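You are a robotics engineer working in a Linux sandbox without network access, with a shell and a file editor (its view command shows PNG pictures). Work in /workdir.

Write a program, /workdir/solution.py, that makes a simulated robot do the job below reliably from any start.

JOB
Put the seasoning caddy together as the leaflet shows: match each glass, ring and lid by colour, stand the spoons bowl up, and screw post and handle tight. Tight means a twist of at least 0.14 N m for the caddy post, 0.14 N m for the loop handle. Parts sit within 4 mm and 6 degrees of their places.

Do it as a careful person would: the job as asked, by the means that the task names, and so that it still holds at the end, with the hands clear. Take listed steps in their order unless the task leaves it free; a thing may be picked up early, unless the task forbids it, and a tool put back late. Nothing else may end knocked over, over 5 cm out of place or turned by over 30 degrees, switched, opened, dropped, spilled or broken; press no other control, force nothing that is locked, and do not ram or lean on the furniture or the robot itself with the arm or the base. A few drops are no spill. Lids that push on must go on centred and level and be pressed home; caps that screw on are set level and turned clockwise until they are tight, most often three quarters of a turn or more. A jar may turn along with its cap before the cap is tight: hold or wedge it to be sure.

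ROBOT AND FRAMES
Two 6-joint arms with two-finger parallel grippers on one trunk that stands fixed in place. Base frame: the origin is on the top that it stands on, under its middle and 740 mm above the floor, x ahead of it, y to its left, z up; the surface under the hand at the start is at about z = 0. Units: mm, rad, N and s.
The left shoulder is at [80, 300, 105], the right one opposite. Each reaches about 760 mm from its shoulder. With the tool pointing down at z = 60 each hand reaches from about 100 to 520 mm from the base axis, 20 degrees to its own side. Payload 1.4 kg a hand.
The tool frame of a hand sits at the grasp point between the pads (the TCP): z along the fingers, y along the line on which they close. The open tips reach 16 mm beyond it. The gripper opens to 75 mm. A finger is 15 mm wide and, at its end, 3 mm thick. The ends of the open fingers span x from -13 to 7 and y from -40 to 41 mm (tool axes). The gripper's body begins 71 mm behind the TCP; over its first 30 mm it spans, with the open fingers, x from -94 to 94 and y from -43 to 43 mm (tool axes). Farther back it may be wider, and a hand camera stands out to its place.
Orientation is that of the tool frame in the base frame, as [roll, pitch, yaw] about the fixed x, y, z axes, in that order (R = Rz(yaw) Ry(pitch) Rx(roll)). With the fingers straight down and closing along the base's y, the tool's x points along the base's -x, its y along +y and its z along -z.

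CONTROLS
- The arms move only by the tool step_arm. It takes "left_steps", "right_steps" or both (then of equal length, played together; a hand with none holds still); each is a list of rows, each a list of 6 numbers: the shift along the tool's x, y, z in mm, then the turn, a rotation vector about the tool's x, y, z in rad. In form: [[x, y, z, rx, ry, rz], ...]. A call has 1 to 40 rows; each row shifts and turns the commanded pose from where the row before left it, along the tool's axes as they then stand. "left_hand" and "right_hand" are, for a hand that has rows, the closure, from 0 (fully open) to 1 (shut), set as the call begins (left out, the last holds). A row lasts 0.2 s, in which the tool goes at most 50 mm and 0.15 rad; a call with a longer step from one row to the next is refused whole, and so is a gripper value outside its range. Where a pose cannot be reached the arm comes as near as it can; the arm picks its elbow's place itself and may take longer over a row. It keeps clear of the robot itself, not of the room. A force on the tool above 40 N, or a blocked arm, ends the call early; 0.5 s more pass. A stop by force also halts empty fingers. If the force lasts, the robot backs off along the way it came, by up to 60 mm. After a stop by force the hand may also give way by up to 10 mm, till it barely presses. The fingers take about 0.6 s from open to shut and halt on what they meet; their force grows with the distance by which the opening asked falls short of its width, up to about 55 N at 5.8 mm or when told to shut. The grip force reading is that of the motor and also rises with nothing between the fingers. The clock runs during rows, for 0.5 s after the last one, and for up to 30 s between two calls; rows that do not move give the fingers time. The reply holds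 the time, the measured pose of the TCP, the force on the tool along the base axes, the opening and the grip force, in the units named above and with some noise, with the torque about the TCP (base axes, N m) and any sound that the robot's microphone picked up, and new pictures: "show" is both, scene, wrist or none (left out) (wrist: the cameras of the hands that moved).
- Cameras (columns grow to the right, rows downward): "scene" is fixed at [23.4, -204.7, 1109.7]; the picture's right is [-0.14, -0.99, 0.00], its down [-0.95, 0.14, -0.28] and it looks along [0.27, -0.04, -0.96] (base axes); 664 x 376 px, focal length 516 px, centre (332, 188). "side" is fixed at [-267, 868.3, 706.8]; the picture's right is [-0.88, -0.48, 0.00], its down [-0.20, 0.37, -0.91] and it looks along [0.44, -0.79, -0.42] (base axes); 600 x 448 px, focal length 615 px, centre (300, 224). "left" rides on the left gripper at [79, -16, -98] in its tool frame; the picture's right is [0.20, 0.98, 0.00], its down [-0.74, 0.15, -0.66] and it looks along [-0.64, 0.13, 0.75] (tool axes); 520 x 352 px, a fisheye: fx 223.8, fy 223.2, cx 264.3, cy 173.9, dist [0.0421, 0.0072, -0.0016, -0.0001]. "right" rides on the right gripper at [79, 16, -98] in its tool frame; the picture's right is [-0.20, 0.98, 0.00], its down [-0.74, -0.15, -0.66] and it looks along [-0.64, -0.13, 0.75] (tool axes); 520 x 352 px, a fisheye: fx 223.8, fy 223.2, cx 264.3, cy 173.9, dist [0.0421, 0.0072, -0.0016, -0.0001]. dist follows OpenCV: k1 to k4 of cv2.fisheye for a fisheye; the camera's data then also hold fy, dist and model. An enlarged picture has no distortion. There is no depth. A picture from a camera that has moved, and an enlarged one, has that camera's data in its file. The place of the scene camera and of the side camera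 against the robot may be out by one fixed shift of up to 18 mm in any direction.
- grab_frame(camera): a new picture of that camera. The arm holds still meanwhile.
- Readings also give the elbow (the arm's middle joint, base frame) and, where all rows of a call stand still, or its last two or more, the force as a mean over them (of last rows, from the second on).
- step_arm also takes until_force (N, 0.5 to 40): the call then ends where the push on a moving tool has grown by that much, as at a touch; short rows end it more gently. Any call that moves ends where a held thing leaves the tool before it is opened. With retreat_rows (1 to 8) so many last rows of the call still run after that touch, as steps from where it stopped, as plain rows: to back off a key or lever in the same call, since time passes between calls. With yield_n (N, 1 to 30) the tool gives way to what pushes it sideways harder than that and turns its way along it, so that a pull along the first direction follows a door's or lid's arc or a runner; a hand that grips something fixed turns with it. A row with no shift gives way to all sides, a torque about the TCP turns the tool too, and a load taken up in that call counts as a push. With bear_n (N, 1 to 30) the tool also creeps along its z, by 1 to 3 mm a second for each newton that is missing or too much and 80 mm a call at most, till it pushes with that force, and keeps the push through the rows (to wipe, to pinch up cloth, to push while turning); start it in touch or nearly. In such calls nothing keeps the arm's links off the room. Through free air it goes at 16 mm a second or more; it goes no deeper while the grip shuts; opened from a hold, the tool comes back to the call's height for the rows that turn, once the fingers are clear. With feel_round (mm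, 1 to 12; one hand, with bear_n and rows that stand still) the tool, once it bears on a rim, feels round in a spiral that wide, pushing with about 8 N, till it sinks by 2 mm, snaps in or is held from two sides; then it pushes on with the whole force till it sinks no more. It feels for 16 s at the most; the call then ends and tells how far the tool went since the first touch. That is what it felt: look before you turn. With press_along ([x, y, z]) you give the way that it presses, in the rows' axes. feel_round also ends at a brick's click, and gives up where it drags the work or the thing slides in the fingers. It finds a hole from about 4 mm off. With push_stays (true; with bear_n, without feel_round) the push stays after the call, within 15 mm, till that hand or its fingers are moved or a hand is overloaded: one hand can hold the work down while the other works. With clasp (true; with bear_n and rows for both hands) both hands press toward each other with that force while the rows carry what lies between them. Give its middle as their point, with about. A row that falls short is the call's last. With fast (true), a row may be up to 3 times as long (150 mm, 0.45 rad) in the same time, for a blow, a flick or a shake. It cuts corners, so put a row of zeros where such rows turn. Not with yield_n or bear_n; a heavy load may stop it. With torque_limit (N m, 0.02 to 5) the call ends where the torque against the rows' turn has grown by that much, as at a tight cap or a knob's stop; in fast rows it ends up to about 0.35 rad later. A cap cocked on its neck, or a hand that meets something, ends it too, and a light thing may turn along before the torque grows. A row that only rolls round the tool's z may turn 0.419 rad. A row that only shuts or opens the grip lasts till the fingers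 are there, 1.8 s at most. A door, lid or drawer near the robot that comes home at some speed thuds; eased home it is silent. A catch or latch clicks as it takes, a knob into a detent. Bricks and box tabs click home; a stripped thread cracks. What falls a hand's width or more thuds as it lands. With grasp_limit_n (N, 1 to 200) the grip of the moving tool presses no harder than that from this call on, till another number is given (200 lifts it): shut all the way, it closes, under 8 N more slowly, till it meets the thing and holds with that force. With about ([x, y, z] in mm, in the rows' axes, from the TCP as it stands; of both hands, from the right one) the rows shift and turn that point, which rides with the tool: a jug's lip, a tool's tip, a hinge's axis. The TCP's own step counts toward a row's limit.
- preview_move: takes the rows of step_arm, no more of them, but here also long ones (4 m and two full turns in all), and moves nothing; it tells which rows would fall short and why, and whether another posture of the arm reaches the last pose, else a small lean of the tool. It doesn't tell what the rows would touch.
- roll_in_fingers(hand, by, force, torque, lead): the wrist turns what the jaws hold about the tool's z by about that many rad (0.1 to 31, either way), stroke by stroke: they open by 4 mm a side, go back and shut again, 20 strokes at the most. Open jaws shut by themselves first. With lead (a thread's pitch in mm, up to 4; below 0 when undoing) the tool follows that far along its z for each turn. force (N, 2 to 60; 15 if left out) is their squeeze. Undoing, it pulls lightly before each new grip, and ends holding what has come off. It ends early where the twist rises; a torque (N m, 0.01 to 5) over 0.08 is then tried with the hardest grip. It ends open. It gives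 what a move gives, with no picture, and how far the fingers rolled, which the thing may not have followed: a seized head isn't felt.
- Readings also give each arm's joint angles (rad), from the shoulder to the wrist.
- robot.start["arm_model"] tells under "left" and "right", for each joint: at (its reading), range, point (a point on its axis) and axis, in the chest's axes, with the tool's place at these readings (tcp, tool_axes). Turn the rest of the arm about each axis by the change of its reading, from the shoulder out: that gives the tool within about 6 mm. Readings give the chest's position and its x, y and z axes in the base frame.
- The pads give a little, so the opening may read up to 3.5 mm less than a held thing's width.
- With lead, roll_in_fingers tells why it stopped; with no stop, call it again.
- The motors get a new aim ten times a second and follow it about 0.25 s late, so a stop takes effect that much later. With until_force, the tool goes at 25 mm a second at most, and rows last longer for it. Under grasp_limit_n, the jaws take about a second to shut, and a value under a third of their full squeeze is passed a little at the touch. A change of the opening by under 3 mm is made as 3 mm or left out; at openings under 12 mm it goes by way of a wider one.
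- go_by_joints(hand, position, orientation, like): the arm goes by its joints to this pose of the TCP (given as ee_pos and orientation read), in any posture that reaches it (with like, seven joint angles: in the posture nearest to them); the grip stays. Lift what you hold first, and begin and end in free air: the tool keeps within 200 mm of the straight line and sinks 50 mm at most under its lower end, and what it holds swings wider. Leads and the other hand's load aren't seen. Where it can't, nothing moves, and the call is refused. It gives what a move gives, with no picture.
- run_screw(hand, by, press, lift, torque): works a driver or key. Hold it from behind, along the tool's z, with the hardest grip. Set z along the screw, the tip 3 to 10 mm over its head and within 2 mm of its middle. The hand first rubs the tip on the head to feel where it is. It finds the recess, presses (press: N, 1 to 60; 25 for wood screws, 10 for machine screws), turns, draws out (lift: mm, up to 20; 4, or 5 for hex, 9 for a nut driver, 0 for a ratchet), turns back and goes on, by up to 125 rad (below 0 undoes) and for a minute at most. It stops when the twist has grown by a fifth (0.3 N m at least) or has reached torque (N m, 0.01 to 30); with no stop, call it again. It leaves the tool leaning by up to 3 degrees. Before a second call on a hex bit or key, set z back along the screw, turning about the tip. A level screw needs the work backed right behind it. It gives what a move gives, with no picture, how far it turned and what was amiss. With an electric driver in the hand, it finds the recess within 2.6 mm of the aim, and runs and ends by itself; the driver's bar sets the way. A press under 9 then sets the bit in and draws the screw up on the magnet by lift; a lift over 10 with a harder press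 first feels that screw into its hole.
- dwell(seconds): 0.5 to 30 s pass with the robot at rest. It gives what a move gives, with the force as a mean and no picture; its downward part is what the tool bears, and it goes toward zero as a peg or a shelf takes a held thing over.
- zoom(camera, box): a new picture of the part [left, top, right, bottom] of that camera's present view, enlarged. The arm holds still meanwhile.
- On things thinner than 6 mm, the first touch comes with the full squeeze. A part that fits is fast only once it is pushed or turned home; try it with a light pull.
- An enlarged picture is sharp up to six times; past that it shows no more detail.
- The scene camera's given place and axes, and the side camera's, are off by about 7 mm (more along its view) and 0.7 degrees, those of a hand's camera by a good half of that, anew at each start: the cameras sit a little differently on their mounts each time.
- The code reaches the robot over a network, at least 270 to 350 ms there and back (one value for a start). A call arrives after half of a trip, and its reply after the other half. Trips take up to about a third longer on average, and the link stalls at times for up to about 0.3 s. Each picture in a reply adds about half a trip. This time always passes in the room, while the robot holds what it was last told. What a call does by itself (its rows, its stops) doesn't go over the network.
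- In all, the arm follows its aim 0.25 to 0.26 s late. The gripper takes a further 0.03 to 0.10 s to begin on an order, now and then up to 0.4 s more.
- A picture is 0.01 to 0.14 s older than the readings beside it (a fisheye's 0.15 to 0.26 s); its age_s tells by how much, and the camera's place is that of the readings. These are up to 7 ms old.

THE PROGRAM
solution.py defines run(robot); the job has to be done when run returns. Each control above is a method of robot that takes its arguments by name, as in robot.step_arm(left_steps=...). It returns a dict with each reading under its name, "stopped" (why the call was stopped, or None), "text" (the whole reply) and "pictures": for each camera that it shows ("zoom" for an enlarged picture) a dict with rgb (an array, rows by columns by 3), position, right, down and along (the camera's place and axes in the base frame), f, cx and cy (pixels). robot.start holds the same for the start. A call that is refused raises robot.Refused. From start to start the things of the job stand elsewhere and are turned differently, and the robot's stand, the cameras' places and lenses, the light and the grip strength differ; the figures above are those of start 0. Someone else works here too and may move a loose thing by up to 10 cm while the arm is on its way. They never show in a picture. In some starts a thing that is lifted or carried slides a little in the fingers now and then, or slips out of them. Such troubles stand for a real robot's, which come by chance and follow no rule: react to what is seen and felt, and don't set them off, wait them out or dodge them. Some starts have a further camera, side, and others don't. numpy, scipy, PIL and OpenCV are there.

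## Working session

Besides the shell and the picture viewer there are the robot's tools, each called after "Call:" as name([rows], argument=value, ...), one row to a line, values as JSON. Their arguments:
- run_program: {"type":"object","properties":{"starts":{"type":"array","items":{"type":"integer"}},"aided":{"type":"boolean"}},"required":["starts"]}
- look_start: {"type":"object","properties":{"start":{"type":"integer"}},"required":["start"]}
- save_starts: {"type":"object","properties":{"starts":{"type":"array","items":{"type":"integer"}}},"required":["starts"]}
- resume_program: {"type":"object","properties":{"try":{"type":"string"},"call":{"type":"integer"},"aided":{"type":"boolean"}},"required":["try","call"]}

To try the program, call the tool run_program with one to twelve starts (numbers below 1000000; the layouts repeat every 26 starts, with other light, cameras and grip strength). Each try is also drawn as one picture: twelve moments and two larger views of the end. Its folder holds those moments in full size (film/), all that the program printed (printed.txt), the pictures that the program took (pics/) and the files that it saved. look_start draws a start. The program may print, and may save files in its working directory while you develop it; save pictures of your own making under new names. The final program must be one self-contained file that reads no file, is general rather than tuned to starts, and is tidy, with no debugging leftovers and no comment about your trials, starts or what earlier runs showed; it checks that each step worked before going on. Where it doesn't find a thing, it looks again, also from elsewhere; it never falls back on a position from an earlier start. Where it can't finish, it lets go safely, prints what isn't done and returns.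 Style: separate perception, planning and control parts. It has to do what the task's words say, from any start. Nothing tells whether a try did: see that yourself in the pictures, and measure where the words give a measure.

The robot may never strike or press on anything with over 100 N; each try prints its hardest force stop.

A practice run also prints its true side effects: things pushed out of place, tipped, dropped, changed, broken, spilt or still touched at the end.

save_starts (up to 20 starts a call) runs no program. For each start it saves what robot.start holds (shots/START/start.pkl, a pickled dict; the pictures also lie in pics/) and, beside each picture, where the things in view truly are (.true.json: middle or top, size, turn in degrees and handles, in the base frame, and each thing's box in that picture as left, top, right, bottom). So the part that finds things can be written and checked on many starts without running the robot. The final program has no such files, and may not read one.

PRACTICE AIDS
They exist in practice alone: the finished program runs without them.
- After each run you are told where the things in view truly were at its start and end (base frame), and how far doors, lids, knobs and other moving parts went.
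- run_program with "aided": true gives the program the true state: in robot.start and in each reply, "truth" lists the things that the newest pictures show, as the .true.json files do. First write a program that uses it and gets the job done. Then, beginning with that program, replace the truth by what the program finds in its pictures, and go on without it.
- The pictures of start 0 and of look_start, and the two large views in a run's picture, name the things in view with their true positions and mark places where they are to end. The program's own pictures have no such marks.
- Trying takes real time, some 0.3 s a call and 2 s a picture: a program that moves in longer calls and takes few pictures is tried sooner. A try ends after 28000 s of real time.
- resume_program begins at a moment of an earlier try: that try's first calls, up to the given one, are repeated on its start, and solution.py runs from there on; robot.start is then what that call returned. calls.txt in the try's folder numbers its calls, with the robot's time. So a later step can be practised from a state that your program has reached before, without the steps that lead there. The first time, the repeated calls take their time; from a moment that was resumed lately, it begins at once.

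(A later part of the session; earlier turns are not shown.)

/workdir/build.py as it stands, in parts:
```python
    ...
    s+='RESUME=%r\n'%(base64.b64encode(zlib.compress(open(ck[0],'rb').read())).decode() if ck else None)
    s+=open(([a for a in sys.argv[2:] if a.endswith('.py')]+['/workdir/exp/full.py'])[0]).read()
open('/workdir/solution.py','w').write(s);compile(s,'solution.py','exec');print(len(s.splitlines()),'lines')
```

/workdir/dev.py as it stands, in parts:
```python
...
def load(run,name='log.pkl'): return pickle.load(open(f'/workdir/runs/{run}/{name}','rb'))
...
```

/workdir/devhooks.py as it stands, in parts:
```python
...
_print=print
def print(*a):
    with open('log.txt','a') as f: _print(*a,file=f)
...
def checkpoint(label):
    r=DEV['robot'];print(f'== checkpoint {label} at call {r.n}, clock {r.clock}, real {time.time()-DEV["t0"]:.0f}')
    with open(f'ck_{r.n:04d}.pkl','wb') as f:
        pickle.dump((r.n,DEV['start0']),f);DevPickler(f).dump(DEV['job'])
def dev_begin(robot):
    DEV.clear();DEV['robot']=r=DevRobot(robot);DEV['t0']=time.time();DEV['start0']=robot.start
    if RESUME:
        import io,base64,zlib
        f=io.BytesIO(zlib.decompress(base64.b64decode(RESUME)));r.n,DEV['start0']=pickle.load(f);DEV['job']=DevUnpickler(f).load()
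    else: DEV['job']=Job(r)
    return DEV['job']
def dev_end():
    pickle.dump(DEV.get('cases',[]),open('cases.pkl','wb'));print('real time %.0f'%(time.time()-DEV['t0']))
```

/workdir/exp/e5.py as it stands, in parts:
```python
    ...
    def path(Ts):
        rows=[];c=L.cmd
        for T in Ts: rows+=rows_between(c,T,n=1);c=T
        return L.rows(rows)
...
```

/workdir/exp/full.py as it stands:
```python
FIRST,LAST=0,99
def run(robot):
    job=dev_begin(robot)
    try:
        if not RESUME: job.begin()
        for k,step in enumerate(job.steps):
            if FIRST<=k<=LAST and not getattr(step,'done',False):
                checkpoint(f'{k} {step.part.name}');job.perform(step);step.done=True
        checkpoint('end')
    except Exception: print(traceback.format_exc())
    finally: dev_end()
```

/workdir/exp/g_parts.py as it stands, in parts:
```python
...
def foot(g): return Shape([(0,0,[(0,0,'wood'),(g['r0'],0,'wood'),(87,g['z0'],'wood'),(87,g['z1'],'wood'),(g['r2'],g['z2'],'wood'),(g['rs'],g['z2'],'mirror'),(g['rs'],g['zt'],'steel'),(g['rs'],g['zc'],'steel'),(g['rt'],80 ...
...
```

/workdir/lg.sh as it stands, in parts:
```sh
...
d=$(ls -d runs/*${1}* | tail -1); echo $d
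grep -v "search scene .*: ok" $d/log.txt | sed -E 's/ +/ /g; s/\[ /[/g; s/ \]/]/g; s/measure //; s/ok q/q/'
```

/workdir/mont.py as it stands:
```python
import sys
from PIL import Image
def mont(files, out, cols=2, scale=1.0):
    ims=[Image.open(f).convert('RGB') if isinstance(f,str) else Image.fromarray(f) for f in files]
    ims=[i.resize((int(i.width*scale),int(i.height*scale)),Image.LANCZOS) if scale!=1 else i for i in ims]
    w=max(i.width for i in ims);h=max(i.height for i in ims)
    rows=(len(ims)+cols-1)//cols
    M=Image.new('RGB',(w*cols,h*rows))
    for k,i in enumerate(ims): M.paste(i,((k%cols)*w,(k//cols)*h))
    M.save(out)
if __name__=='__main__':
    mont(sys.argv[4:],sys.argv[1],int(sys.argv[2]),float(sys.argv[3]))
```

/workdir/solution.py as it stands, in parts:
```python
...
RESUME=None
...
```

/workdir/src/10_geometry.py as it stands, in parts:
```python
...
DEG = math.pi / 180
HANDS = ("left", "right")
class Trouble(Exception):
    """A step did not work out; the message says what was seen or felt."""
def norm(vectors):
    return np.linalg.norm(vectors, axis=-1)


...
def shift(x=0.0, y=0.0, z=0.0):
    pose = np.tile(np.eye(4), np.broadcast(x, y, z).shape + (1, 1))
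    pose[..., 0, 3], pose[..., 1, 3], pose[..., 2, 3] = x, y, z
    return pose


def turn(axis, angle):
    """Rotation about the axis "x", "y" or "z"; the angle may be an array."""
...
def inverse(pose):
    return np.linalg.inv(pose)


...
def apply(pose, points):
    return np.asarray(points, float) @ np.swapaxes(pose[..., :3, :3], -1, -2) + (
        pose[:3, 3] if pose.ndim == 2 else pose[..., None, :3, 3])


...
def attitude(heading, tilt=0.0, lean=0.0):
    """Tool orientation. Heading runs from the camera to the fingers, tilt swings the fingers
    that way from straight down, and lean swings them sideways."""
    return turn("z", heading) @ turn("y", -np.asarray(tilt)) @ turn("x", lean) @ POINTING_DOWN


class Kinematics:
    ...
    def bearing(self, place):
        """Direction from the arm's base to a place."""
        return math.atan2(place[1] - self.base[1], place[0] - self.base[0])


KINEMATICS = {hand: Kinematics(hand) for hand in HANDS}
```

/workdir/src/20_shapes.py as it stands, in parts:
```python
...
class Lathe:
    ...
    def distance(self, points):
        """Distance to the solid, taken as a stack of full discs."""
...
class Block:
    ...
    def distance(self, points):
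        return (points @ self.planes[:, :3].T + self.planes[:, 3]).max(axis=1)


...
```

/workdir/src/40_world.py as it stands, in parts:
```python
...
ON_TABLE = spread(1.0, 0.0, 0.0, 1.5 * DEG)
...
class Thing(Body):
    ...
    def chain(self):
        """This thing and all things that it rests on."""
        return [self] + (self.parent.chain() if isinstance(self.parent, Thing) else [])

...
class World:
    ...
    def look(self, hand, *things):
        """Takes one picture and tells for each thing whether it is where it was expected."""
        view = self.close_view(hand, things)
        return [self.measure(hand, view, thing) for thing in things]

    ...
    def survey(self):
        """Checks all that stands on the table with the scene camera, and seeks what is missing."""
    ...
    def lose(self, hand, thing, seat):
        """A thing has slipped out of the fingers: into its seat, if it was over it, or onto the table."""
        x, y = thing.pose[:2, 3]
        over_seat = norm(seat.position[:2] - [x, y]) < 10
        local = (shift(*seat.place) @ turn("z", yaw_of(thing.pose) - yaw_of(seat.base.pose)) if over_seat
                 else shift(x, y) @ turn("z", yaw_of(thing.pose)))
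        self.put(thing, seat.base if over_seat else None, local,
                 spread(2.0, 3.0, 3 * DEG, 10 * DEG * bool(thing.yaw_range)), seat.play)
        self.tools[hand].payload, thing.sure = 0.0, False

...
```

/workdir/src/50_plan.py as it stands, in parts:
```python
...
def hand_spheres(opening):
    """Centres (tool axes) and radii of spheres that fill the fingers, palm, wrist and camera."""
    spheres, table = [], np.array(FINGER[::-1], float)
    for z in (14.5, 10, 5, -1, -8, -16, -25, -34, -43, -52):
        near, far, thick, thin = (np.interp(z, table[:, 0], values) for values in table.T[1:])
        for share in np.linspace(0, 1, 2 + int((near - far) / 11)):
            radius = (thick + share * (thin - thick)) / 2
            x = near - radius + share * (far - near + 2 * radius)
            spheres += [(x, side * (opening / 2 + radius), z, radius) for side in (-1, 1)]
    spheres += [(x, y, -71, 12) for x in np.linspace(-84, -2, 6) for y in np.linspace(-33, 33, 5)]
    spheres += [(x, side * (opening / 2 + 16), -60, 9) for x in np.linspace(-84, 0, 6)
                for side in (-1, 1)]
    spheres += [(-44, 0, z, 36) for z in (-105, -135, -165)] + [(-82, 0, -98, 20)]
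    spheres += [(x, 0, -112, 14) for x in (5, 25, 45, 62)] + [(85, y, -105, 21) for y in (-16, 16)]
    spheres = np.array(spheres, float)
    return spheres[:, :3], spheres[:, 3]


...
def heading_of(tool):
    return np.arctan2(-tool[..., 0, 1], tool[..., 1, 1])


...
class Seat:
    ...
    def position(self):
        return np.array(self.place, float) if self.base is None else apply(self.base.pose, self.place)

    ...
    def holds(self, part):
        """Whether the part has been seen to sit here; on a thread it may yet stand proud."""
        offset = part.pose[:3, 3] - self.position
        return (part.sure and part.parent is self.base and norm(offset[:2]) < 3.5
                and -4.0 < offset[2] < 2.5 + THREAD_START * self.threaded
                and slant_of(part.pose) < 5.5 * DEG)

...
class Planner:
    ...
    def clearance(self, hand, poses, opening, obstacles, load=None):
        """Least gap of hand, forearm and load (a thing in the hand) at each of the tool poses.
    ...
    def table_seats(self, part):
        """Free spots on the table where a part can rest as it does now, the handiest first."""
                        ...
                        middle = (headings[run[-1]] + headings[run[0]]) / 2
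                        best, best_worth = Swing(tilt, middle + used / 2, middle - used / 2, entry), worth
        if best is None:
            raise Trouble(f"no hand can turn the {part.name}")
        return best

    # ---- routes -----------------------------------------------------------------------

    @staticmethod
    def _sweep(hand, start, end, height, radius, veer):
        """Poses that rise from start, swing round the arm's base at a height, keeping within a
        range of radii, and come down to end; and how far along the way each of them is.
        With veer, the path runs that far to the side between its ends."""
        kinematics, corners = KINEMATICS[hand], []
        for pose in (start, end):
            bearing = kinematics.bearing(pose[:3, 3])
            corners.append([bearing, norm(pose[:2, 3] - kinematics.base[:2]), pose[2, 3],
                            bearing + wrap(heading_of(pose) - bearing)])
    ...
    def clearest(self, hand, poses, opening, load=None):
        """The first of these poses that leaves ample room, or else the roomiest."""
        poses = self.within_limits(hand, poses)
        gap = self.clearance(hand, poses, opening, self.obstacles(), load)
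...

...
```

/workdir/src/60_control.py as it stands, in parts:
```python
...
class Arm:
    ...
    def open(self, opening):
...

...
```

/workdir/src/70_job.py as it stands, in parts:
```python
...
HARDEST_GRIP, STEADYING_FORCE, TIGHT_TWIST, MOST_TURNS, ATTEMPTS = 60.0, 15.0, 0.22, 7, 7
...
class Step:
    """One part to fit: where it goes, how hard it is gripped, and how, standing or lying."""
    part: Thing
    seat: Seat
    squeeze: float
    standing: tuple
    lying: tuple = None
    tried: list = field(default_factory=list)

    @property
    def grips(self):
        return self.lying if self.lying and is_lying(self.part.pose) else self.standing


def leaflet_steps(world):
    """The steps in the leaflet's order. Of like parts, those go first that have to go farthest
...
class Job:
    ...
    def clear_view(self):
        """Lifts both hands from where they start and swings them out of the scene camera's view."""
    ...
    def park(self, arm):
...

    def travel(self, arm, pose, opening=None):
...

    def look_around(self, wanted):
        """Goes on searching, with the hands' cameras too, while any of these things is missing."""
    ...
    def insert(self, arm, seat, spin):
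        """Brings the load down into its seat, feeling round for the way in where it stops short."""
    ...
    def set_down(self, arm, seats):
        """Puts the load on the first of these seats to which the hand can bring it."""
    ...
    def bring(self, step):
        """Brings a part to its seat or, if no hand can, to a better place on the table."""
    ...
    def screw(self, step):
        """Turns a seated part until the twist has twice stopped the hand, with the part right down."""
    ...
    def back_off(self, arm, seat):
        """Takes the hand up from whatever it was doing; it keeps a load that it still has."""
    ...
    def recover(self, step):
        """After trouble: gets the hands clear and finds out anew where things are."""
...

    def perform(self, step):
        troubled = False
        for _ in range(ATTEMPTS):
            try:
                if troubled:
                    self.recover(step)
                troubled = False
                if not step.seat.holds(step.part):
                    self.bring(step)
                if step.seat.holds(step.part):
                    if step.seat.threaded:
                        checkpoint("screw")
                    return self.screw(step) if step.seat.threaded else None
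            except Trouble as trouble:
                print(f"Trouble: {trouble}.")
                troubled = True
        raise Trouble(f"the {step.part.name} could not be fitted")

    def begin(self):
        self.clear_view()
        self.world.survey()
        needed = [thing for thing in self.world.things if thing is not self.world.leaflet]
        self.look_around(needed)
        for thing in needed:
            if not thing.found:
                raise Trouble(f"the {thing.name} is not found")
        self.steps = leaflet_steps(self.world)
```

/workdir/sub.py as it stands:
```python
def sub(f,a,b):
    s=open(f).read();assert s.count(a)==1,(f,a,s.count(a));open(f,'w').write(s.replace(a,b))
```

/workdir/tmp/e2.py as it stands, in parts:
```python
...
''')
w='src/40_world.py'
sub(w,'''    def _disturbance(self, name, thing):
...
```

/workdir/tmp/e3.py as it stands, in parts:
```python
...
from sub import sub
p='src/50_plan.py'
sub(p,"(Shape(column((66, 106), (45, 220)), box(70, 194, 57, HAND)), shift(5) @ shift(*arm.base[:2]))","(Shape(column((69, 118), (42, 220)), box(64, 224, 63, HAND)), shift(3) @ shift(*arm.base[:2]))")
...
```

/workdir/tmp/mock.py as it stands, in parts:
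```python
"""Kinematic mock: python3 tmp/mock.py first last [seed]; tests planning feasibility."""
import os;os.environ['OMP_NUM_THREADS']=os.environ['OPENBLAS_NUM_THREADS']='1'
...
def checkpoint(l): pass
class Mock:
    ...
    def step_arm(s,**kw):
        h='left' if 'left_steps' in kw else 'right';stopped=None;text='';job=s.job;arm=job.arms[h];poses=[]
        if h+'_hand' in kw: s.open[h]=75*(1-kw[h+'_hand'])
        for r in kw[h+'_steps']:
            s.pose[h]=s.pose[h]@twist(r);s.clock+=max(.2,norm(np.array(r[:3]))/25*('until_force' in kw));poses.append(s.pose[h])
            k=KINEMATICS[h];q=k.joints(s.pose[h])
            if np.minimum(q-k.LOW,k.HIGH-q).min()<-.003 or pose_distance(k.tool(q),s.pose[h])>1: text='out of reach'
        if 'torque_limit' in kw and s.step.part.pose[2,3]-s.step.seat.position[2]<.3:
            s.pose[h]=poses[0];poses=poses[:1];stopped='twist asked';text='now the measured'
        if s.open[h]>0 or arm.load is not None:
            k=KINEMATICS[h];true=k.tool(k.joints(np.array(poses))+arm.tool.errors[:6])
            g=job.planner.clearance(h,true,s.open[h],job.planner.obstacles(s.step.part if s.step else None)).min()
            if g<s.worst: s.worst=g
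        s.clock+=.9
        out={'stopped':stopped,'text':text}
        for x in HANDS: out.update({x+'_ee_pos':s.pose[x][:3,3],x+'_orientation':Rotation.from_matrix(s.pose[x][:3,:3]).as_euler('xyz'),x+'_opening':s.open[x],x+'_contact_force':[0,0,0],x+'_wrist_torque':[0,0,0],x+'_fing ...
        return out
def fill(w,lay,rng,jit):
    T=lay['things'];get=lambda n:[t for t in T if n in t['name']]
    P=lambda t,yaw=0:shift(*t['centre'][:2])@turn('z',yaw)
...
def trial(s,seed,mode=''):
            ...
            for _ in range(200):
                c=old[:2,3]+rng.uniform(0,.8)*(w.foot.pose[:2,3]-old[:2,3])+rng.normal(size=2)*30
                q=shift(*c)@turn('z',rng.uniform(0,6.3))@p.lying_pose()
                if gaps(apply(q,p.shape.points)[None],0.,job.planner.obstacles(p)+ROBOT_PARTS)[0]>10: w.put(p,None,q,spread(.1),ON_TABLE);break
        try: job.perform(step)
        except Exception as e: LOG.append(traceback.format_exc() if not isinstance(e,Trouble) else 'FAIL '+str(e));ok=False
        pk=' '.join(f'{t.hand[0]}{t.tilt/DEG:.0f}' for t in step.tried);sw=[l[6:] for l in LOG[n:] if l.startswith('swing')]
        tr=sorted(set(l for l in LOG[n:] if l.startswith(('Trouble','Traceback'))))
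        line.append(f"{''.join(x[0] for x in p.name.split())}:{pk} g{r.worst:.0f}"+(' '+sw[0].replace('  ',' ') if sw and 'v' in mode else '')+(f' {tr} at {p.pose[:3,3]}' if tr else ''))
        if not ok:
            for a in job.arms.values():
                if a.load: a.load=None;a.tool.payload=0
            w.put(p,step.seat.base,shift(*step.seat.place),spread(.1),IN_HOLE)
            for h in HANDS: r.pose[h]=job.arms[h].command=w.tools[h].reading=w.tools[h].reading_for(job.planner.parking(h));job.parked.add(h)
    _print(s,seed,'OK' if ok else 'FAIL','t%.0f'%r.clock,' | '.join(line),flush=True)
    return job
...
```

```bash
cd /workdir; python3 - <<'E'
from sub import sub
sub('tmp/mock.py','''            if g<s.worst: s.worst=g
''','''            if g<s.worst:
                s.worst=g;obs=[t for t in job.world.things if t.found and t is not (s.step.part if s.step else None) and t.chain()[-1].parent is None]
                p=true[job.planner.clearance(h,true,s.open[h],[(t.shape,t.pose) for t in obs]).argmin()];cen,rad=hand_spheres(s.open[h])
                d=[(t.shape.distance(apply(inverse(t.pose)@p,cen))-rad,t.name) for t in obs];d,name=min(d,key=lambda x:x[0].min())
                fn=[f.name for f in traceback.extract_stack() if '70_job' in f.filename][-1]
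                s.note=f'({fn} {name} {cen[d.argmin()].round().astype(int)} h{heading_of(p)/DEG:.0f})' if d.min()<g+.5 else f'({fn} own)'
''')
sub('tmp/mock.py','''g{r.worst:.0f}"+''','''g{r.worst:.0f}"+(r.note if r.worst<3.5 else '')+''')
E
(python3 tmp/mock.py "[6,7]" "[1]" > tmp/mock1.txt 2>&1 &) ; timeout 500 python3 tmp/mock.py "[12,1]" "[1]" | cut -c1-900; sleep 5; cat tmp/mock1.txt | cut -c1-900
```

```text
Traceback (most recent call last):
  File "/workdir/tmp/mock.py", line 91, in <module>
    for s in eval(sys.argv[1]): trial(s,seed,sys.argv[3] if len(sys.argv)>3 else '')
                                ~~~~~^^^^^^^^^^^^^^^^^^^^^^^^^^^^^^^^^^^^^^^^^^^^^^^
  File "/workdir/tmp/mock.py", line 67, in trial
    job.begin();line=[];ok=True
    ~~~~~~~~~^^
  File "/workdir/src/70_job.py", line 350, in begin
    self.clear_view()
    ~~~~~~~~~~~~~~~^^
  File "/workdir/src/70_job.py", line 73, in clear_view
    arm.follow([raised, *self.planner.route(hand, self.planner.within_limits(hand, high),
    ~~~~~~~~~~^^^^^^^^^^^^^^^^^^^^^^^^^^^^^^^^^^^^^^^^^^^^^^^^^^^^^^^^^^^^^^^^^^^^^^^^^^^
  File "/workdir/src/60_control.py", line 100, in follow
    return self._drive(self._timed(poses, speed, steady), **self._closure(opening), **options)
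           ~~~~~~~~~~~^^^^^^^^^^^^^^^^^^^^^^^^^^^^^^^^^^^^^^^^^^^^^^^^^^^^^^^^^^^^^^^^^^^^^^^^
  File "/workdir/src/60_control.py", line 59, in _drive
    stopped = self._step(rows, pairs[-1][1], **options)
  File "/workdir/src/60_control.py", line 37, in _step
    self.reply = self.robot.step_arm(**{f"{self.hand}_steps": rows}, **options)
                 ~~~~~~~~~~~~~~~~~~~^^^^^^^^^^^^^^^^^^^^^^^^^^^^^^^^^^^^^^^^^^^
  File "/workdir/tmp/mock.py", line 27, in step_arm
    d=[(t.shape.distance(apply(inverse(t.pose)@p,cen))-rad,t.name) for t in obs];d,name=min(d,key=lambda x:x[0].min())
                                                                                        ~~~^^^^^^^^^^^^^^^^^^^^^^^^^^^
ValueError: min() iterable argument is emptyTraceback (most recent call last):
  File "/workdir/tmp/mock.py", line 91, in <module>
    for s in eval(sys.argv[1]): trial(s,seed,sys.argv[3] if len(sys.argv)>3 else '')
                                ~~~~~^^^^^^^^^^^^^^^^^^^^^^^^^^^^^^^^^^^^^^^^^^^^^^^
  File "/workdir/tmp/mock.py", line 67, in trial
    job.begin();line=[];ok=True
    ~~~~~~~~~^^
  File "/workdir/src/70_job.py", line 350, in begin
    self.clear_view()
    ~~~~~~~~~~~~~~~^^
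  File "/workdir/src/70_job.py", line 73, in clear_view
    arm.follow([raised, *self.planner.route(hand, self.planner.within_limits(hand, high),
    ~~~~~~~~~~^^^^^^^^^^^^^^^^^^^^^^^^^^^^^^^^^^^^^^^^^^^^^^^^^^^^^^^^^^^^^^^^^^^^^^^^^^^
                                            self.planner.parking(hand))])
                                            ^^^^^^^^^^^^^^^^^^^^^^^^^^^^^
  File "/workdir/src/60_control.py", line 100, in follow
    return self._drive(self._timed(poses, speed, steady), **self._closure(opening), **options)
           ~~~~~~~~~~~^^^^^^^^^^^^^^^^^^^^^^^^^^^^^^^^^^^^^^^^^^^^^^^^^^^^^^^^^^^^^^^^^^^^^^^^
  File "/workdir/src/60_control.py", line 59, in _drive
    stopped = self._step(rows, pairs[-1][1], **options)
  File "/workdir/src/60_control.py", line 37, in _step
    self.reply = self.robot.step_arm(**{f"{self.hand}_steps": rows}, **options)
                 ~~~~~~~~~~~~~~~~~~~^^^^^^^^^^^^^^^^^^^^^^^^^^^^^^^^^^^^^^^^^^^
  File "/workdir/tmp/mock.py", line 27, in step_arm
    d=[(t.shape.distance(apply(inverse(t.pose)@p,cen))-rad,t.name) for t in obs];d,name=min(d,key=lambda x:x[0].min())
                                                                                        ~~~^^^^^^^^^^^^^^^^^^^^^^^^^^^
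ValueError: min() iterable argument is empty
```

```bash
cd /workdir; sed -i 's/            if g<s.worst:$/            if g<s.worst and s.step:/' tmp/mock.py
(python3 tmp/mock.py "[6,7]" "[1]" > tmp/mock1.txt 2>&1 &) ; timeout 500 python3 tmp/mock.py "[12,1]" "[1]" 2>&1| cut -c1-900|tail -5; sleep 5; cat tmp/mock1.txt | cut -c1-900|tail -5
```

```text
12 1 OK t983 rf:r15 g9 | p:r45 g11 | yg:l20 g14 | gg:r-5 g-4(approach own) | rg:r10 g15 | wg:r25 g11 | yl:r20 g11 | gl:r10 g12 | rl:r15 g12 | wl:r15 g12 | lh:l40 g22 | s4:r-25 g3(release red lid [ -4 -11   5] h-60) | s3:r20 g3(line_up loop handle [ -2 -33 -71] h40) | s2:r30 g5 | s1:r30 g2(release loop handle [-80 -12 -52] h20)
1 1 OK t1020 rf:r20 g9 | p:l30 g11 | yg:l25 g15 | gg:r5 g17 | rg:r10 g13 | wg:r25 g-1(line_up own) | yl:r25 g11 | gl:r-5 g1(approach own) | rl:r15 g12 | wl:r15 g12 | lh:l40 g28 | s4:r30 g-0(line_up loop handle [ -2  33 -71] h60) | s3:r15 g2(insert loop handle [  25    0 -112] h100) | s2:r35 g5 | s1:r30 g5
6 1 OK t1030 rf:l20 g9 | p:l20 g11 | gg:r20 g14 | rg:r30 g14 | yg:l20 g14 | wg:r30 g11 | gl:l45 g3(line_up green glass [ 5 11 14] h-47) | rl:r20 g8 | yl:l15 g10 | wl:r20 g9 | lh:l30 g25 | s4:r25 g-1(line_up loop handle [ -2  33 -71] h60) | s3:r30 g-0(insert loop handle [-51 -33 -71] h-0) | s2:r35 g5 | s1:r30 g5
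7 1 OK t1021 rf:l20 g9 | p:l20 g11 | gg:r25 g9 | rg:r30 g16 | yg:l20 g14 | wg:r30 g11 | gl:l45 g2(line_up green glass [ 5 11 14] h-38) | rl:r20 g7 | yl:l20 g5 | wl:r20 g8 | lh:l30 g26 | s4:r45 g-1(release yellow lid [  4 -12  -1] h-0) | s3:r35 g0(line_up red lid [ 5  6 10] h70) | s2:r30 g5 | s1:r35 g5
```

```bash
cd /workdir; ls runs/005_start2/pics | grep -v json | tr '\n' ' ' | cut -c1-1500; cat > tmp/a.py <<'E'
exec(open('dev.py').read())
L=load('005_start2')
for i,e in enumerate(L):
    r=e[-1] if isinstance(e,(tuple,list)) else e
    if isinstance(e,(tuple,list)): print(i,e[0],{k:v for k,v in e[1].items() if 'steps' not in k} if isinstance(e[1],dict) else '',end=' | ')
    elif i<2: print(e.keys())
E
python3 tmp/a.py | cut -c1-2500
```

```text
000_left.png 000_right.png 000_scene.png 000_side.png 009_side.png 010_zoom.png 011_zoom.png 012_zoom.png 013_zoom.png 014_zoom.png 015_zoom.png 016_zoom.png 017_zoom.png 018_zoom.png 019_zoom.png 021_zoom.png 022_zoom.png 023_zoom.png 024_zoom.png 025_zoom.png 026_zoom.png 031_zoom.png 034_zoom.png 036_zoom.png 038_zoom.png 041_zoom.png 045_zoom.png 046_zoom.png 049_zoom.png 050_zoom.png 053_zoom.png 054_zoom.png 062_zoom.png 064_zoom.png 066_zoom.png 069_zoom.png 071_zoom.png 075_zoom.png 076_zoom.png 079_zoom.png 080_zoom.png 083_zoom.png 084_zoom.png 088_scene.png 
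dict_keys(['stopped', 'text', 'clock', 'left_ee_pos', 'left_orientation', 'left_contact_force', 'left_wrist_torque', 'left_opening', 'left_finger_force', 'left_joint angles', 'left_elbow', 'right_ee_pos', 'right_orientation', 'right_contact_force', 'right_wrist_torque', 'right_opening', 'right_finger_force', 'right_joint angles', 'right_elbow', 'chest position', 'chest axes', 'pictures', 'arm_model', 'tag', 'truth'])
dict_keys(['stopped', 'text', '3.29 times; it has an f, cx and cy of its own', 'pictures', 'tag', 'box', 'cam', 'truth'])
```

```bash
cd /workdir; cat > tmp/a.py <<'E'
exec(open('dev.py').read())
L=load('005_start2');last=None;ims=[]
for i,r in enumerate(L):
    if 'left_ee_pos' in r: last=r
    if r.get('cam')=='side' and i>40:
        print(i,r['tag'],r['box'],[(np.array(last[h+'_ee_pos']).round(),(np.array(last[h+'_orientation'])/DEG).round(),last[h+'_opening']) for h in HANDS[:1]])
E
python3 tmp/a.py | cut -c1-200; python3 mont.py tmp/m.png 4 0.6 runs/005_start2/pics/0{45,46,49,50,53,54,75,76}_zoom.png
```

```text
(no output)
```

View /workdir/tmp/m.png

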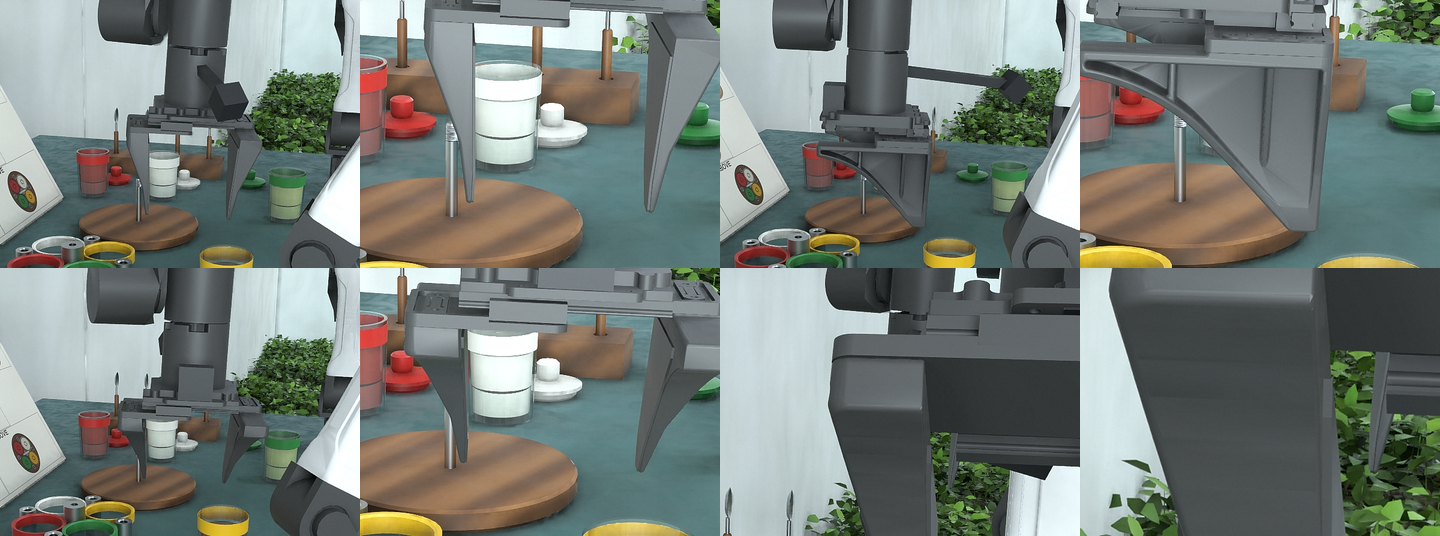

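```bash
cd /workdir; cat > tmp/e4.py <<'E'
import sys;sys.path.insert(0,'/workdir')
from sub import sub
p='src/50_plan.py'
sub(p,'''    spheres += [(x, y, -71, 12) for x in np.linspace(-84, -2, 6) for y in np.linspace(-33, 33, 5)]
    spheres += [(x, side * (opening / 2 + 16), -60, 9) for x in np.linspace(-84, 0, 6)
                for side in (-1, 1)]
''','''    spheres += [(x, y, -79, 12) for x in np.linspace(-83, -3, 6) for y in np.linspace(-32, 32, 5)]
    spheres += [(x, y, -62, 9) for x in np.linspace(-84, -2, 6)
                for y in np.linspace(-1, 1, 4) * max(opening / 2 + 16, 23)]
''')
sub(p,'''    @staticmethod
    def parking(hand):''','''    def overviews(self, hand):
        """Clear tool poses from which the hand's camera sees the whole caddy, from two sides."""
        place = self.world.foot.pose[:3, 3]
        for side in (-1, 1):
            heading = KINEMATICS[hand].bearing(place) + side * 35 * DEG
            poses = shift(*place) @ turn("z", heading) @ shift(-130, 0, np.arange(190, 280, 20))
            yield self.clearest(hand, poses @ attitude(0.0, 20 * DEG), 75.0)

    @staticmethod
    def parking(hand):''')
j='src/70_job.py'
sub(j,"    tried: list = field(default_factory=list)\n","    tried: list = field(default_factory=list)\n    done: bool = False\n")
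s=open(j).read()
a=s.index('    def perform(self')
s=s[:a]+'''    def perform(self, step):
        """Fits one part, starting over after each trouble."""
        troubled = False
        for _ in range(ATTEMPTS):
            try:
                if troubled:
                    self.recover(step)
                troubled = False
                if not step.seat.holds(step.part):
                    self.bring(step)
                if step.seat.holds(step.part):
                    if step.seat.threaded:
                        checkpoint("screw")
                        self.screw(step)
                    step.done = True
                    return
            except Trouble as trouble:
                print(f"Trouble: {trouble}.")
                troubled = True
        raise Trouble(f"the {step.part.name} could not be fitted")

    def begin(self):
        self.clear_view()
        self.world.survey()
        needed = [thing for thing in self.world.things if thing is not self.world.leaflet]
        self.look_around(needed)
        for thing in needed:
            if not thing.found:
                raise Trouble(f"the {thing.name} is not found")
        self.steps = leaflet_steps(self.world)

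    def review(self):
        """Looks the caddy over. A part on which nothing rests and which is not seen in its place
        counts as not done."""
        world = self.world
        unseen = [step for step in self.steps if all(thing.parent is not step.part for thing in world.things)]
        for hand in sorted(HANDS, key=self.parked.__contains__):
            for pose in self.planner.overviews(hand):
                if unseen:
                    self.travel(self.arms[hand], pose, 75.0)
                    seen = world.look(hand, world.foot, world.frame, *(step.part for step in unseen))[2:]
                    unseen = [step for step, there in zip(unseen, seen)
                              if not (there and step.seat.holds(step.part))]
        for step in unseen:
            step.done = step.part.sure = False

    def assemble(self):
        self.begin()
        for step in self.steps:
            self.perform(step)
        self.review()
        for step in self.steps:
            if not step.done:
                self.perform(step)

    def stand_down(self, arm):
        """Puts down whatever a hand still holds and takes the hand away."""
        for _ in range(3):
            try:
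                if arm.hand not in self.parked:
                    self.back_off(arm, None)
                    if arm.load is not None:
                        self.set_down(arm, self.planner.table_seats(arm.load))
                    self.park(arm)
            except Trouble as trouble:
                print(f"Trouble: {trouble}.")


def run(robot):
    job = Job(robot)
    try:
        job.assemble()
    except Trouble as trouble:
        print(f"Giving up: {trouble}.")
    for arm in job.arms.values():
        job.stand_down(arm)
    undone = [step.part.name for step in job.steps if not step.done] if job.steps else ["everything"]
    print(f"Not done: {', '.join(undone)}." if undone else "The caddy is assembled.")
'''
open(j,'w').write(s)
sub('src/40_world.py',"over_seat = norm(seat.position[:2] - [x, y]) < 10","over_seat = seat is not None and norm(seat.position[:2] - [x, y]) < 10")
sub('src/40_world.py',"10 * DEG * bool(thing.yaw_range)), seat.play)","10 * DEG * bool(thing.yaw_range)),\n                 seat.play if over_seat else ON_TABLE)")
open('exp/full.py','w').write('''FIRST,LAST=0,99
def run(robot):
    job=dev_begin(robot)
    try:
        try:
            if not RESUME: job.begin()
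            for k,step in enumerate(job.steps):
                if FIRST<=k<=LAST and not step.done:
                    checkpoint(f'{k} {step.part.name}');job.perform(step)
            if LAST>=15:
                checkpoint('review');job.review()
                for step in job.steps:
                    if not step.done: print('REVIEW FAILED',step.part.name);job.perform(step)
        except Trouble: print(traceback.format_exc())
        for arm in job.arms.values(): job.stand_down(arm)
        checkpoint('end')
    except Exception: print(traceback.format_exc())
    finally: dev_end()
''')
sub('tmp/mock.py',"    _print(s,seed,'OK'","    r.step=step;r.worst=99;job.review();[job.stand_down(a) for a in job.arms.values()];line.append('rev g%.0f'%r.worst)\n    _print(s,seed,'OK'")
E
python3 tmp/e4.py; (python3 tmp/mock.py "[6,2]" "[1]" > tmp/mock1.txt 2>&1 &) ; timeout 500 python3 tmp/mock.py "[11,0]" "[1]" 2>&1| cut -c1-900|tail -5; sleep 5; cat tmp/mock1.txt | cut -c1-900|tail -5; python3 build.py dev
```

```text
11 1 FAIL t983 rf:l15 g9 | p:l20 g10 | gg:r20 g14 | rg:r25 g15 | wg:r20 g14 | yg:l25 g9 | gl:l40 g5 | rl:r20 g8 | wl:r15 g10 | yl:l15 g8 | lh:l25 g28 | s4:r-30 g25 ['Trouble: there is no place for the spoon 4.'] at [ 515.83 -529.85  209.06] | s3:r20 g1(line_up loop handle [ -3  32 -79] h50) | s2:r30 g5 | s1:r30 g3(release loop handle [-84  25 -62] h50) | rev g40
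0 1 OK t1023 rf:r25 g9 | p:l40 g11 | gg:r15 g16 | rg:r10 g15 | yg:l30 g16 | wg:r30 g11 | yl:r15 g12 | gl:r15 g11 | rl:r20 g11 | wl:r15 g12 | lh:l45 g28 | s4:r-35 g3(release red lid [ -3 -11  -1] h-70) | s3:r40 g1(release yellow lid [  4 -12  -1] h10) | s2:r30 g3(release loop handle [-84  25 -62] h50) | s1:r30 g5 | rev g34
6 1 OK t1044 rf:l20 g9 | p:l20 g11 | gg:r20 g14 | rg:r30 g14 | yg:l20 g14 | wg:r30 g11 | gl:l45 g3(line_up green glass [ 5 11 14] h-47) | rl:r20 g8 | yl:l15 g10 | wl:r20 g9 | lh:l30 g25 | s4:r25 g-0(line_up loop handle [ -3  32 -79] h60) | s3:r40 g0(line_up yellow lid [ 5 -6 10] h20) | s2:r30 g2(release loop handle [-84  25 -62] h60) | s1:r30 g5 | rev g31
2 1 OK t982 rf:l20 g9 | p:l20 g10 | gg:r20 g14 | rg:r30 g16 | wg:r20 g14 | yg:r45 g5 | gl:r25 g6 | rl:r20 g8 | wl:r15 g10 | yl:l-10 g8 | lh:l30 g27 | s4:r30 g2(line_up yellow lid [ 5 -6 10] h-0) | s3:r25 g1(line_up loop handle [ -3  32 -79] h60) | s2:r30 g5 | s1:r30 g3(release loop handle [-84  25 -62] h50) | rev g38
2331 lines
```

Call:
run_program(starts=[1,2,6,12], aided=true)

```text
start 1: the program ran to its end; ended at 1355 s after 608 calls; force stops 0; side effects: none; picture: runs/021_start1/film.png
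truly, at the start (base frame, mm): caddy foot middle [256.0, -143.0, 40.0], turned -59.0 degrees; chilli flakes glass middle [396.0, -353.0, 38.0], turned -106.0 degrees; red lid middle [412.0, -450.0, 15.0], turned -78.0 degrees; seasoning spoon middle [283.0, -539.0, 63.0], turned -89.0 degrees; sugar glass middle [293.0, -324.0, 38.0], turned -79.0 degrees; white lid middle [286.0, -423.0, 15.0], turned -79.0 degrees; seasoning spoon middle [343.0, -538.0, 63.0], turned -89.0 degrees; fish sauce glass middle [121.0, 46.0, 38.0], turned -123.0 degrees; yellow lid middle [141.0, 183.0, 15.0], turned -93.0 degrees; seasoning spoon middle [403.0, -537.0, 63.0], turned -89.0 degrees; vinegar glass middle [185.0, -329.0, 38.0], turned -129.0 degrees; green lid middle [82.0, -435.0, 15.0], turned -122.0 degrees; seasoning spoon middle [463.0, -537.0, 63.0], turned -89.0 degrees; ring frame middle [351.0, 100.0, 26.0], turned -89.0 degrees; caddy post middle [305.0, 272.0, 44.0], turned -74.0 degrees; loop handle middle [397.0, 298.0, 51.0], turned -74.0 degrees
truly, at the end (base frame, mm): caddy foot middle [257.0, -143.0, 40.0], turned -56.0 degrees; chilli flakes glass middle [288.0, -107.0, 54.0], turned -66.0 degrees; red lid middle [287.0, -108.0, 100.0], turned -18.0 degrees; seasoning spoon middle [194.0, -149.0, 78.0], turned 37.0 degrees; sugar glass middle [294.0, -176.0, 54.0], turned -160.0 degrees; white lid middle [293.0, -176.0, 100.0], turned -29.0 degrees; seasoning spoon middle [261.0, -208.0, 78.0], turned 59.0 degrees; fish sauce glass middle [229.0, -178.0, 54.0], turned -173.0 degrees; yellow lid middle [228.0, -178.0, 100.0], turned -113.0 degrees; seasoning spoon middle [252.0, -80.0, 78.0], turned 48.0 degrees; vinegar glass middle [221.0,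 -115.0, 54.0], turned 60.0 degrees; green lid middle [222.0, -116.0, 100.0], turned 97.0 degrees; seasoning spoon middle [321.0, -139.0, 78.0], turned 67.0 degrees; ring frame middle [257.0, -144.0, 42.0], turned -86.0 degrees; caddy post middle [257.0, -143.0, 100.0], turned -149.0 degrees; loop handle middle [257.0, -143.0, 159.0], turned -155.0 degrees

start 2: the program ran to its end; ended at 1059 s after 481 calls; force stops 0; side effects: none; picture: runs/021_start2/film.png
truly, at the start (base frame, mm): caddy foot middle [345.0, 16.0, 40.0], turned -105.0 degrees; chilli flakes glass middle [475.0, -143.0, 38.0], turned -95.0 degrees; red lid middle [461.0, -223.0, 15.0], turned -84.0 degrees; seasoning spoon middle [311.0, -325.0, 63.0], turned -87.0 degrees; sugar glass middle [356.0, -158.0, 38.0], turned -91.0 degrees; white lid middle [337.0, -235.0, 15.0], turned -85.0 degrees; seasoning spoon middle [371.0, -322.0, 63.0], turned -87.0 degrees; fish sauce glass middle [174.0, 260.0, 38.0], turned -69.0 degrees; yellow lid middle [150.0, 360.0, 15.0], turned -103.0 degrees; seasoning spoon middle [431.0, -319.0, 63.0], turned -87.0 degrees; vinegar glass middle [147.0, -105.0, 38.0], turned -124.0 degrees; green lid middle [226.0, -273.0, 15.0], turned -58.0 degrees; seasoning spoon middle [491.0, -316.0, 63.0], turned -87.0 degrees; ring frame middle [364.0, 227.0, 26.0], turned -91.0 degrees; caddy post middle [271.0, 461.0, 44.0], turned -50.0 degrees; loop handle middle [344.0, 522.0, 51.0], turned -50.0 degrees
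truly, at the end (base frame, mm): caddy foot middle [346.0, 16.0, 40.0], turned -104.0 degrees; chilli flakes glass middle [377.0, 48.0, 54.0], turned -64.0 degrees; red lid middle [377.0, 48.0, 100.0], turned -43.0 degrees; seasoning spoon middle [311.0, -325.0, 63.0], turned -87.0 degrees; sugar glass middle [379.0, -18.0, 54.0], turned -11.0 degrees; white lid middle [379.0, -18.0, 100.0], turned -56.0 degrees; seasoning spoon middle [371.0, -322.0, 63.0], turned -87.0 degrees; fish sauce glass middle [316.0, -19.0, 54.0], turned -136.0 degrees; yellow lid middle [315.0, -19.0, 100.0], turned 97.0 degrees; seasoning spoon middle [431.0, -319.0, 63.0], turned -87.0 degrees; vinegar glass middle [314.0, 47.0, 54.0], turned -74.0 degrees; green lid middle [313.0, 47.0, 100.0], turned -61.0 degrees; seasoning spoon middle [491.0, -316.0, 63.0], turned -87.0 degrees; ring frame middle [346.0, 16.0, 42.0], turned -88.0 degrees; caddy post middle [346.0, 16.0, 100.0], turned -143.0 degrees; loop handle middle [341.0, 293.0, 8.0], turned -42.0 degrees

start 6: the program ran to its end; ended at 1434 s after 652 calls; force stops 0; side effects: none; picture: runs/021_start6/film.png
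truly, at the start (base frame, mm): caddy foot middle [340.0, -6.0, 40.0], turned -83.0 degrees; chilli flakes glass middle [445.0, -149.0, 38.0], turned -88.0 degrees; red lid middle [439.0, -233.0, 15.0], turned -90.0 degrees; seasoning spoon middle [342.0, -477.0, 63.0], turned -60.0 degrees; sugar glass middle [342.0, -172.0, 38.0], turned -112.0 degrees; white lid middle [358.0, -253.0, 15.0], turned -92.0 degrees; seasoning spoon middle [394.0, -447.0, 63.0], turned -60.0 degrees; fish sauce glass middle [139.0, 116.0, 38.0], turned -53.0 degrees; yellow lid middle [208.0, 271.0, 15.0], turned -75.0 degrees; seasoning spoon middle [447.0, -417.0, 63.0], turned -60.0 degrees; vinegar glass middle [236.0, -194.0, 38.0], turned -103.0 degrees; green lid middle [197.0, -301.0, 15.0], turned -66.0 degrees; seasoning spoon middle [499.0, -387.0, 63.0], turned -60.0 degrees; ring frame middle [471.0, 237.0, 26.0], turned -93.0 degrees; caddy post middle [311.0, 448.0, 44.0], turned -97.0 degrees; loop handle middle [405.0, 436.0, 51.0], turned -97.0 degrees
truly, at the end (base frame, mm): caddy foot middle [340.0, -7.0, 40.0], turned -81.0 degrees; chilli flakes glass middle [370.0, 26.0, 54.0], turned -62.0 degrees; red lid middle [369.0, 26.0, 100.0], turned -51.0 degrees; seasoning spoon middle [341.0, -71.0, 78.0], turned 51.0 degrees; sugar glass middle [374.0, -40.0, 54.0], turned 178.0 degrees; white lid middle [374.0, -39.0, 100.0], turned -62.0 degrees; seasoning spoon middle [276.0, -8.0, 78.0], turned -19.0 degrees; fish sauce glass middle [309.0, -39.0, 54.0], turned -74.0 degrees; yellow lid middle [308.0, -39.0, 100.0], turned -65.0 degrees; seasoning spoon middle [404.0, -7.0, 78.0], turned 73.0 degrees; vinegar glass middle [307.0, 25.0, 54.0], turned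 -77.0 degrees; green lid middle [308.0, 26.0, 100.0], turned 100.0 degrees; seasoning spoon middle [339.0, 57.0, 78.0], turned 32.0 degrees; ring frame middle [340.0, -7.0, 42.0], turned -90.0 degrees; caddy post middle [340.0, -7.0, 100.0], turned 169.0 degrees; loop handle middle [340.0, -7.0, 159.0], turned -139.0 degrees

start 12: the program ran to its end; ended at 791 s after 432 calls; force stops 0; side effects: none; picture: runs/021_start12/film.png
truly, at the start (base frame, mm): caddy foot middle [270.0, -142.0, 40.0], turned -73.0 degrees; chilli flakes glass middle [382.0, -335.0, 38.0], turned -70.0 degrees; red lid middle [510.0, -379.0, 15.0], turned -126.0 degrees; seasoning spoon middle [294.0, -522.0, 63.0], turned -100.0 degrees; sugar glass middle [270.0, -332.0, 38.0], turned -69.0 degrees; white lid middle [291.0, -420.0, 15.0], turned -101.0 degrees; seasoning spoon middle [354.0, -533.0, 63.0], turned -100.0 degrees; fish sauce glass middle [202.0, 34.0, 38.0], turned -61.0 degrees; yellow lid middle [103.0, 148.0, 15.0], turned -52.0 degrees; seasoning spoon middle [413.0, -543.0, 63.0], turned -100.0 degrees; vinegar glass middle [161.0, -328.0, 38.0], turned -119.0 degrees; green lid middle [162.0, -455.0, 15.0], turned -65.0 degrees; seasoning spoon middle [472.0, -553.0, 63.0], turned -100.0 degrees; ring frame middle [342.0, 72.0, 26.0], turned -88.0 degrees; caddy post middle [189.0, 270.0, 44.0], turned -63.0 degrees; loop handle middle [274.0, 313.0, 51.0], turned -63.0 degrees
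truly, at the end (base frame, mm): caddy foot middle [273.0, -142.0, 40.0], turned -68.0 degrees; chilli flakes glass middle [382.0, -335.0, 38.0], turned -70.0 degrees; red lid middle [510.0, -379.0, 15.0], turned -126.0 degrees; seasoning spoon middle [294.0, -522.0, 63.0], turned -100.0 degrees; sugar glass middle [270.0, -332.0, 38.0], turned -69.0 degrees; white lid middle [291.0, -420.0, 15.0], turned -101.0 degrees; seasoning spoon middle [354.0, -533.0, 63.0], turned -100.0 degrees; fish sauce glass middle [245.0, -178.0, 54.0], turned -91.0 degrees; yellow lid middle [103.0, 148.0, 15.0], turned -52.0 degrees; seasoning spoon middle [413.0, -543.0, 63.0], turned -100.0 degrees; vinegar glass middle [161.0, -328.0, 38.0], turned -119.0 degrees; green lid middle [162.0, -455.0, 15.0], turned -65.0 degrees; seasoning spoon middle [472.0, -553.0, 63.0], turned -100.0 degrees; ring frame middle [273.0, -142.0, 42.0], turned -84.0 degrees; caddy post middle [273.0, -142.0, 100.0], turned -168.0 degrees; loop handle middle [273.0, 313.0, 51.0], turned -63.0 degrees
```

```bash
cd /workdir; for s in 1 2 6 12; do echo "=== $s"; grep -E "^(Trouble|==|pick|REVIEW|Traceback|[A-Za-z]*Error)|out of reach, app|left the tool|heard|SOUND" runs/021_start$s/log.txt | sed -E 's/Grip\(height=//; s/, (width|direction|penalty)=/ /g; s/== checkpoint//; s/, real [0-9]+//' | cut -c1-210 | tr '\n' '|' | sed 's/| \([0-9a-z]\)/\n\1/g' | cut -c1-900; echo; done
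```

```text
=== 1
 0 ring frame at call 11, clock 14.4|pick ring frame right 43.5 27 None 0.0) 44 20 7.1
1 post at call 38, clock 86.9|pick post left 32 22 None 0.0) -5 30 3.6
screw at call 59, clock 139.1
2 yellow glass at call 138, clock 326.5|pick yellow glass right 58 54 None 0.0) 78 20 3.6
3 red glass at call 160, clock 373.6|pick red glass right 58 54 None 0.0) -7 15 3.5
4 white glass at call 181, clock 416.3|pick white glass right 58 54 None 0.0) -3 10 6.6|Trouble: the white glass is not seen where it should be.|pick white glass right 58 54 None 0.0) 44 10 7.1
5 green glass at call 214, clock 480.4|pick green glass right 58 54 None 0.0) -49 0 10.0|Trouble: no clear way for the right arm.
6 yellow lid at call 241, clock 546.5|pick yellow lid right 22 19 None 0.0) 59 20 5.8
7 red lid at call 263, clock 595.3|pick red lid right 22 19 None 0.0) -20 20 5.5
8 white lid at call 284, clock 638.7|pick white lid right 22 19 None 0.0) -25 20 5.5
9 green lid at call 303, clock 677.9|pick green lid right 22 19 None 0.0) -50 -15 12.0
10 loop handle at call 328, clock 740.7|pick loop handle left 43 58 1.5707963267948966 0.0) 378 40 3.8
screw at call 356, clock 811.6
11 spoon 4 at call 491, clock 1075.7|pick spoon 4 right 62 8.7 0.0 0.0) 272 40 11.0|Trouble: the foot is not seen where it should be.
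12 spoon 3 at call 531, clock 1155.6|pick spoon 3 right 62 8.7 0.0 0.0) 273 25 10.5
13 spoon 2 at call 551, clock 1210.6|pick spoon 2 right 62 8.7 0.0 0.0) 272 30 9.5
14 spoon 1 at call 578, clock 1274.1|pick spoon 1 right 62 8.7 0.0 0.0) 272 30 9.4
review at call 600, clock 1332.2
end at call 608, clock 1354.6|

=== 2
 0 ring frame at call 9, clock 14.3|pick ring frame left 43.5 27 None 0.0) -33 15 6.9
1 post at call 31, clock 72.0|pick post left 32 22 None 0.0) 35 20 3.2
screw at call 50, clock 116.7
2 red glass at call 134, clock 297.8|pick red glass right 58 54 None 0.0) 20 25 4.0
3 green glass at call 163, clock 366.1|pick green glass left 58 54 None 0.0) -77 20 3.5
4 white glass at call 187, clock 429.5|pick white glass right 58 54 None 0.0) 25 30 4.7
5 yellow glass at call 215, clock 497.4|pick yellow glass right 58 54 None 0.0) 118 45 6.4
6 red lid at call 237, clock 548.8|pick red lid right 22 19 None 0.0) 10 25 5.7
7 green lid at call 258, clock 590.5|pick green lid right 22 19 None 0.0) 58 20 6.0
8 white lid at call 286, clock 649.2|pick white lid right 22 19 None 0.0) 12 20 5.5
9 yellow lid at call 308, clock 694.1|pick yellow lid left 22 19 None 0.0) -10 -20 12.6
10 loop handle at call 336, clock 771.6|pick loop handle left 43 58 1.5707963267948966 0.0) 399 30 2.9|   [348] TEXT heard: thud|   [348] TEXT stopped in row 25 (left hand): the held thing left the tool; the commanded pose is now the measured one|   [348] SOUND heard thud|Trouble: the left arm was stopped: stopped in row 25 (left hand): the held thing left the tool; the commanded pose is now the measured one.|Trouble: the loop handle is not seen where it should be.|Trouble: the loop handle is not seen where it should be.|pick loop handle left 43 58 1.5707963267948966 0.0) 323 50 7.8|Trouble: the loop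 handle is not seen where it should be.|pick loop handle right 43 58 1.5707963267948966 0.0) 68 30 6.1|Trouble: the loop handle is not seen where it should be.|Trouble: no hand can bring the loop handle to its place.|Traceback (most recent call last):
end at call 481, clock 1058.9|

=== 6
 0 ring frame at call 14, clock 14.3|pick ring frame left 43.5 27 None 0.0) -31 20 7.1
1 post at call 35, clock 72.9|pick post left 32 22 None 0.0) 30 20 3.1
screw at call 57, clock 121.8
2 red glass at call 134, clock 294.4|pick red glass right 58 54 None 0.0) 22 20 3.6
3 yellow glass at call 156, clock 345.6|pick yellow glass right 58 54 None 0.0) 80 20 3.4
4 green glass at call 177, clock 389.1|pick green glass left 58 54 None 0.0) -72 30 5.1
5 white glass at call 203, clock 456.6|pick white glass right 58 54 None 0.0) 25 10 8.9
6 red lid at call 229, clock 519.0|pick red lid right 22 19 None 0.0) 10 20 5.5
7 yellow lid at call 256, clock 573.7|pick yellow lid left 22 19 None 0.0) -63 20 6.1
8 green lid at call 278, clock 627.5|pick green lid left 22 19 None 0.0) -108 50 8.8|Trouble: the green lid is not seen where it should be.|pick green lid right 22 19 None 0.0) -2 -15 10.5|Trouble: the green lid stops 8 mm short of its place.|Trouble: the green lid stops 7 mm short of its place.
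9 white lid at call 370, clock 836.8|pick white lid right 22 19 None 0.0) 8 20 5.4
10 loop handle at call 390, clock 881.9|pick loop handle left 43 58 1.5707963267948966 0.0) 352 25 3.0
screw at call 411, clock 934.5
11 spoon 4 at call 543, clock 1182.8|pick spoon 4 right 62 8.7 0.0 0.0) 300 30 10.2
12 spoon 3 at call 566, clock 1242.1|pick spoon 3 right 62 8.7 0.0 0.0) 300 35 9.5|Trouble: the foot is not seen where it should be.
13 spoon 2 at call 605, clock 1313.8|pick spoon 2 right 62 8.7 0.0 0.0) 300 30 9.3
14 spoon 1 at call 626, clock 1367.2|pick spoon 1 right 62 8.7 0.0 0.0) 300 25 7.8
review at call 644, clock 1411.0
end at call 652, clock 1433.7|

=== 12
 0 ring frame at call 30, clock 40.8|pick ring frame right 43.5 27 None 0.0) 41 15 6.9
1 post at call 58, clock 112.2|pick post left 32 22 None 0.0) 36 30 4.6
screw at call 84, clock 177.4
2 yellow glass at call 163, clock 362.7|pick yellow glass right 58 54 None 0.0) 66 20 3.5
3 green glass at call 185, clock 407.9|pick green glass left 58 54 None 0.0) -34 20 3.6|Trouble: the green glass is not seen where it should be.|Trouble: the green glass is not seen where it should be.|Trouble: the green glass is not seen where it should be.|Trouble: the green glass is not seen where it should be.|Trouble: the green glass is not seen where it should be.|Trouble: the green glass is not seen where it should be.|Trouble: the green glass is not seen where it should be.|Traceback (most recent call last):
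end at call 432, clock 791.1|
```

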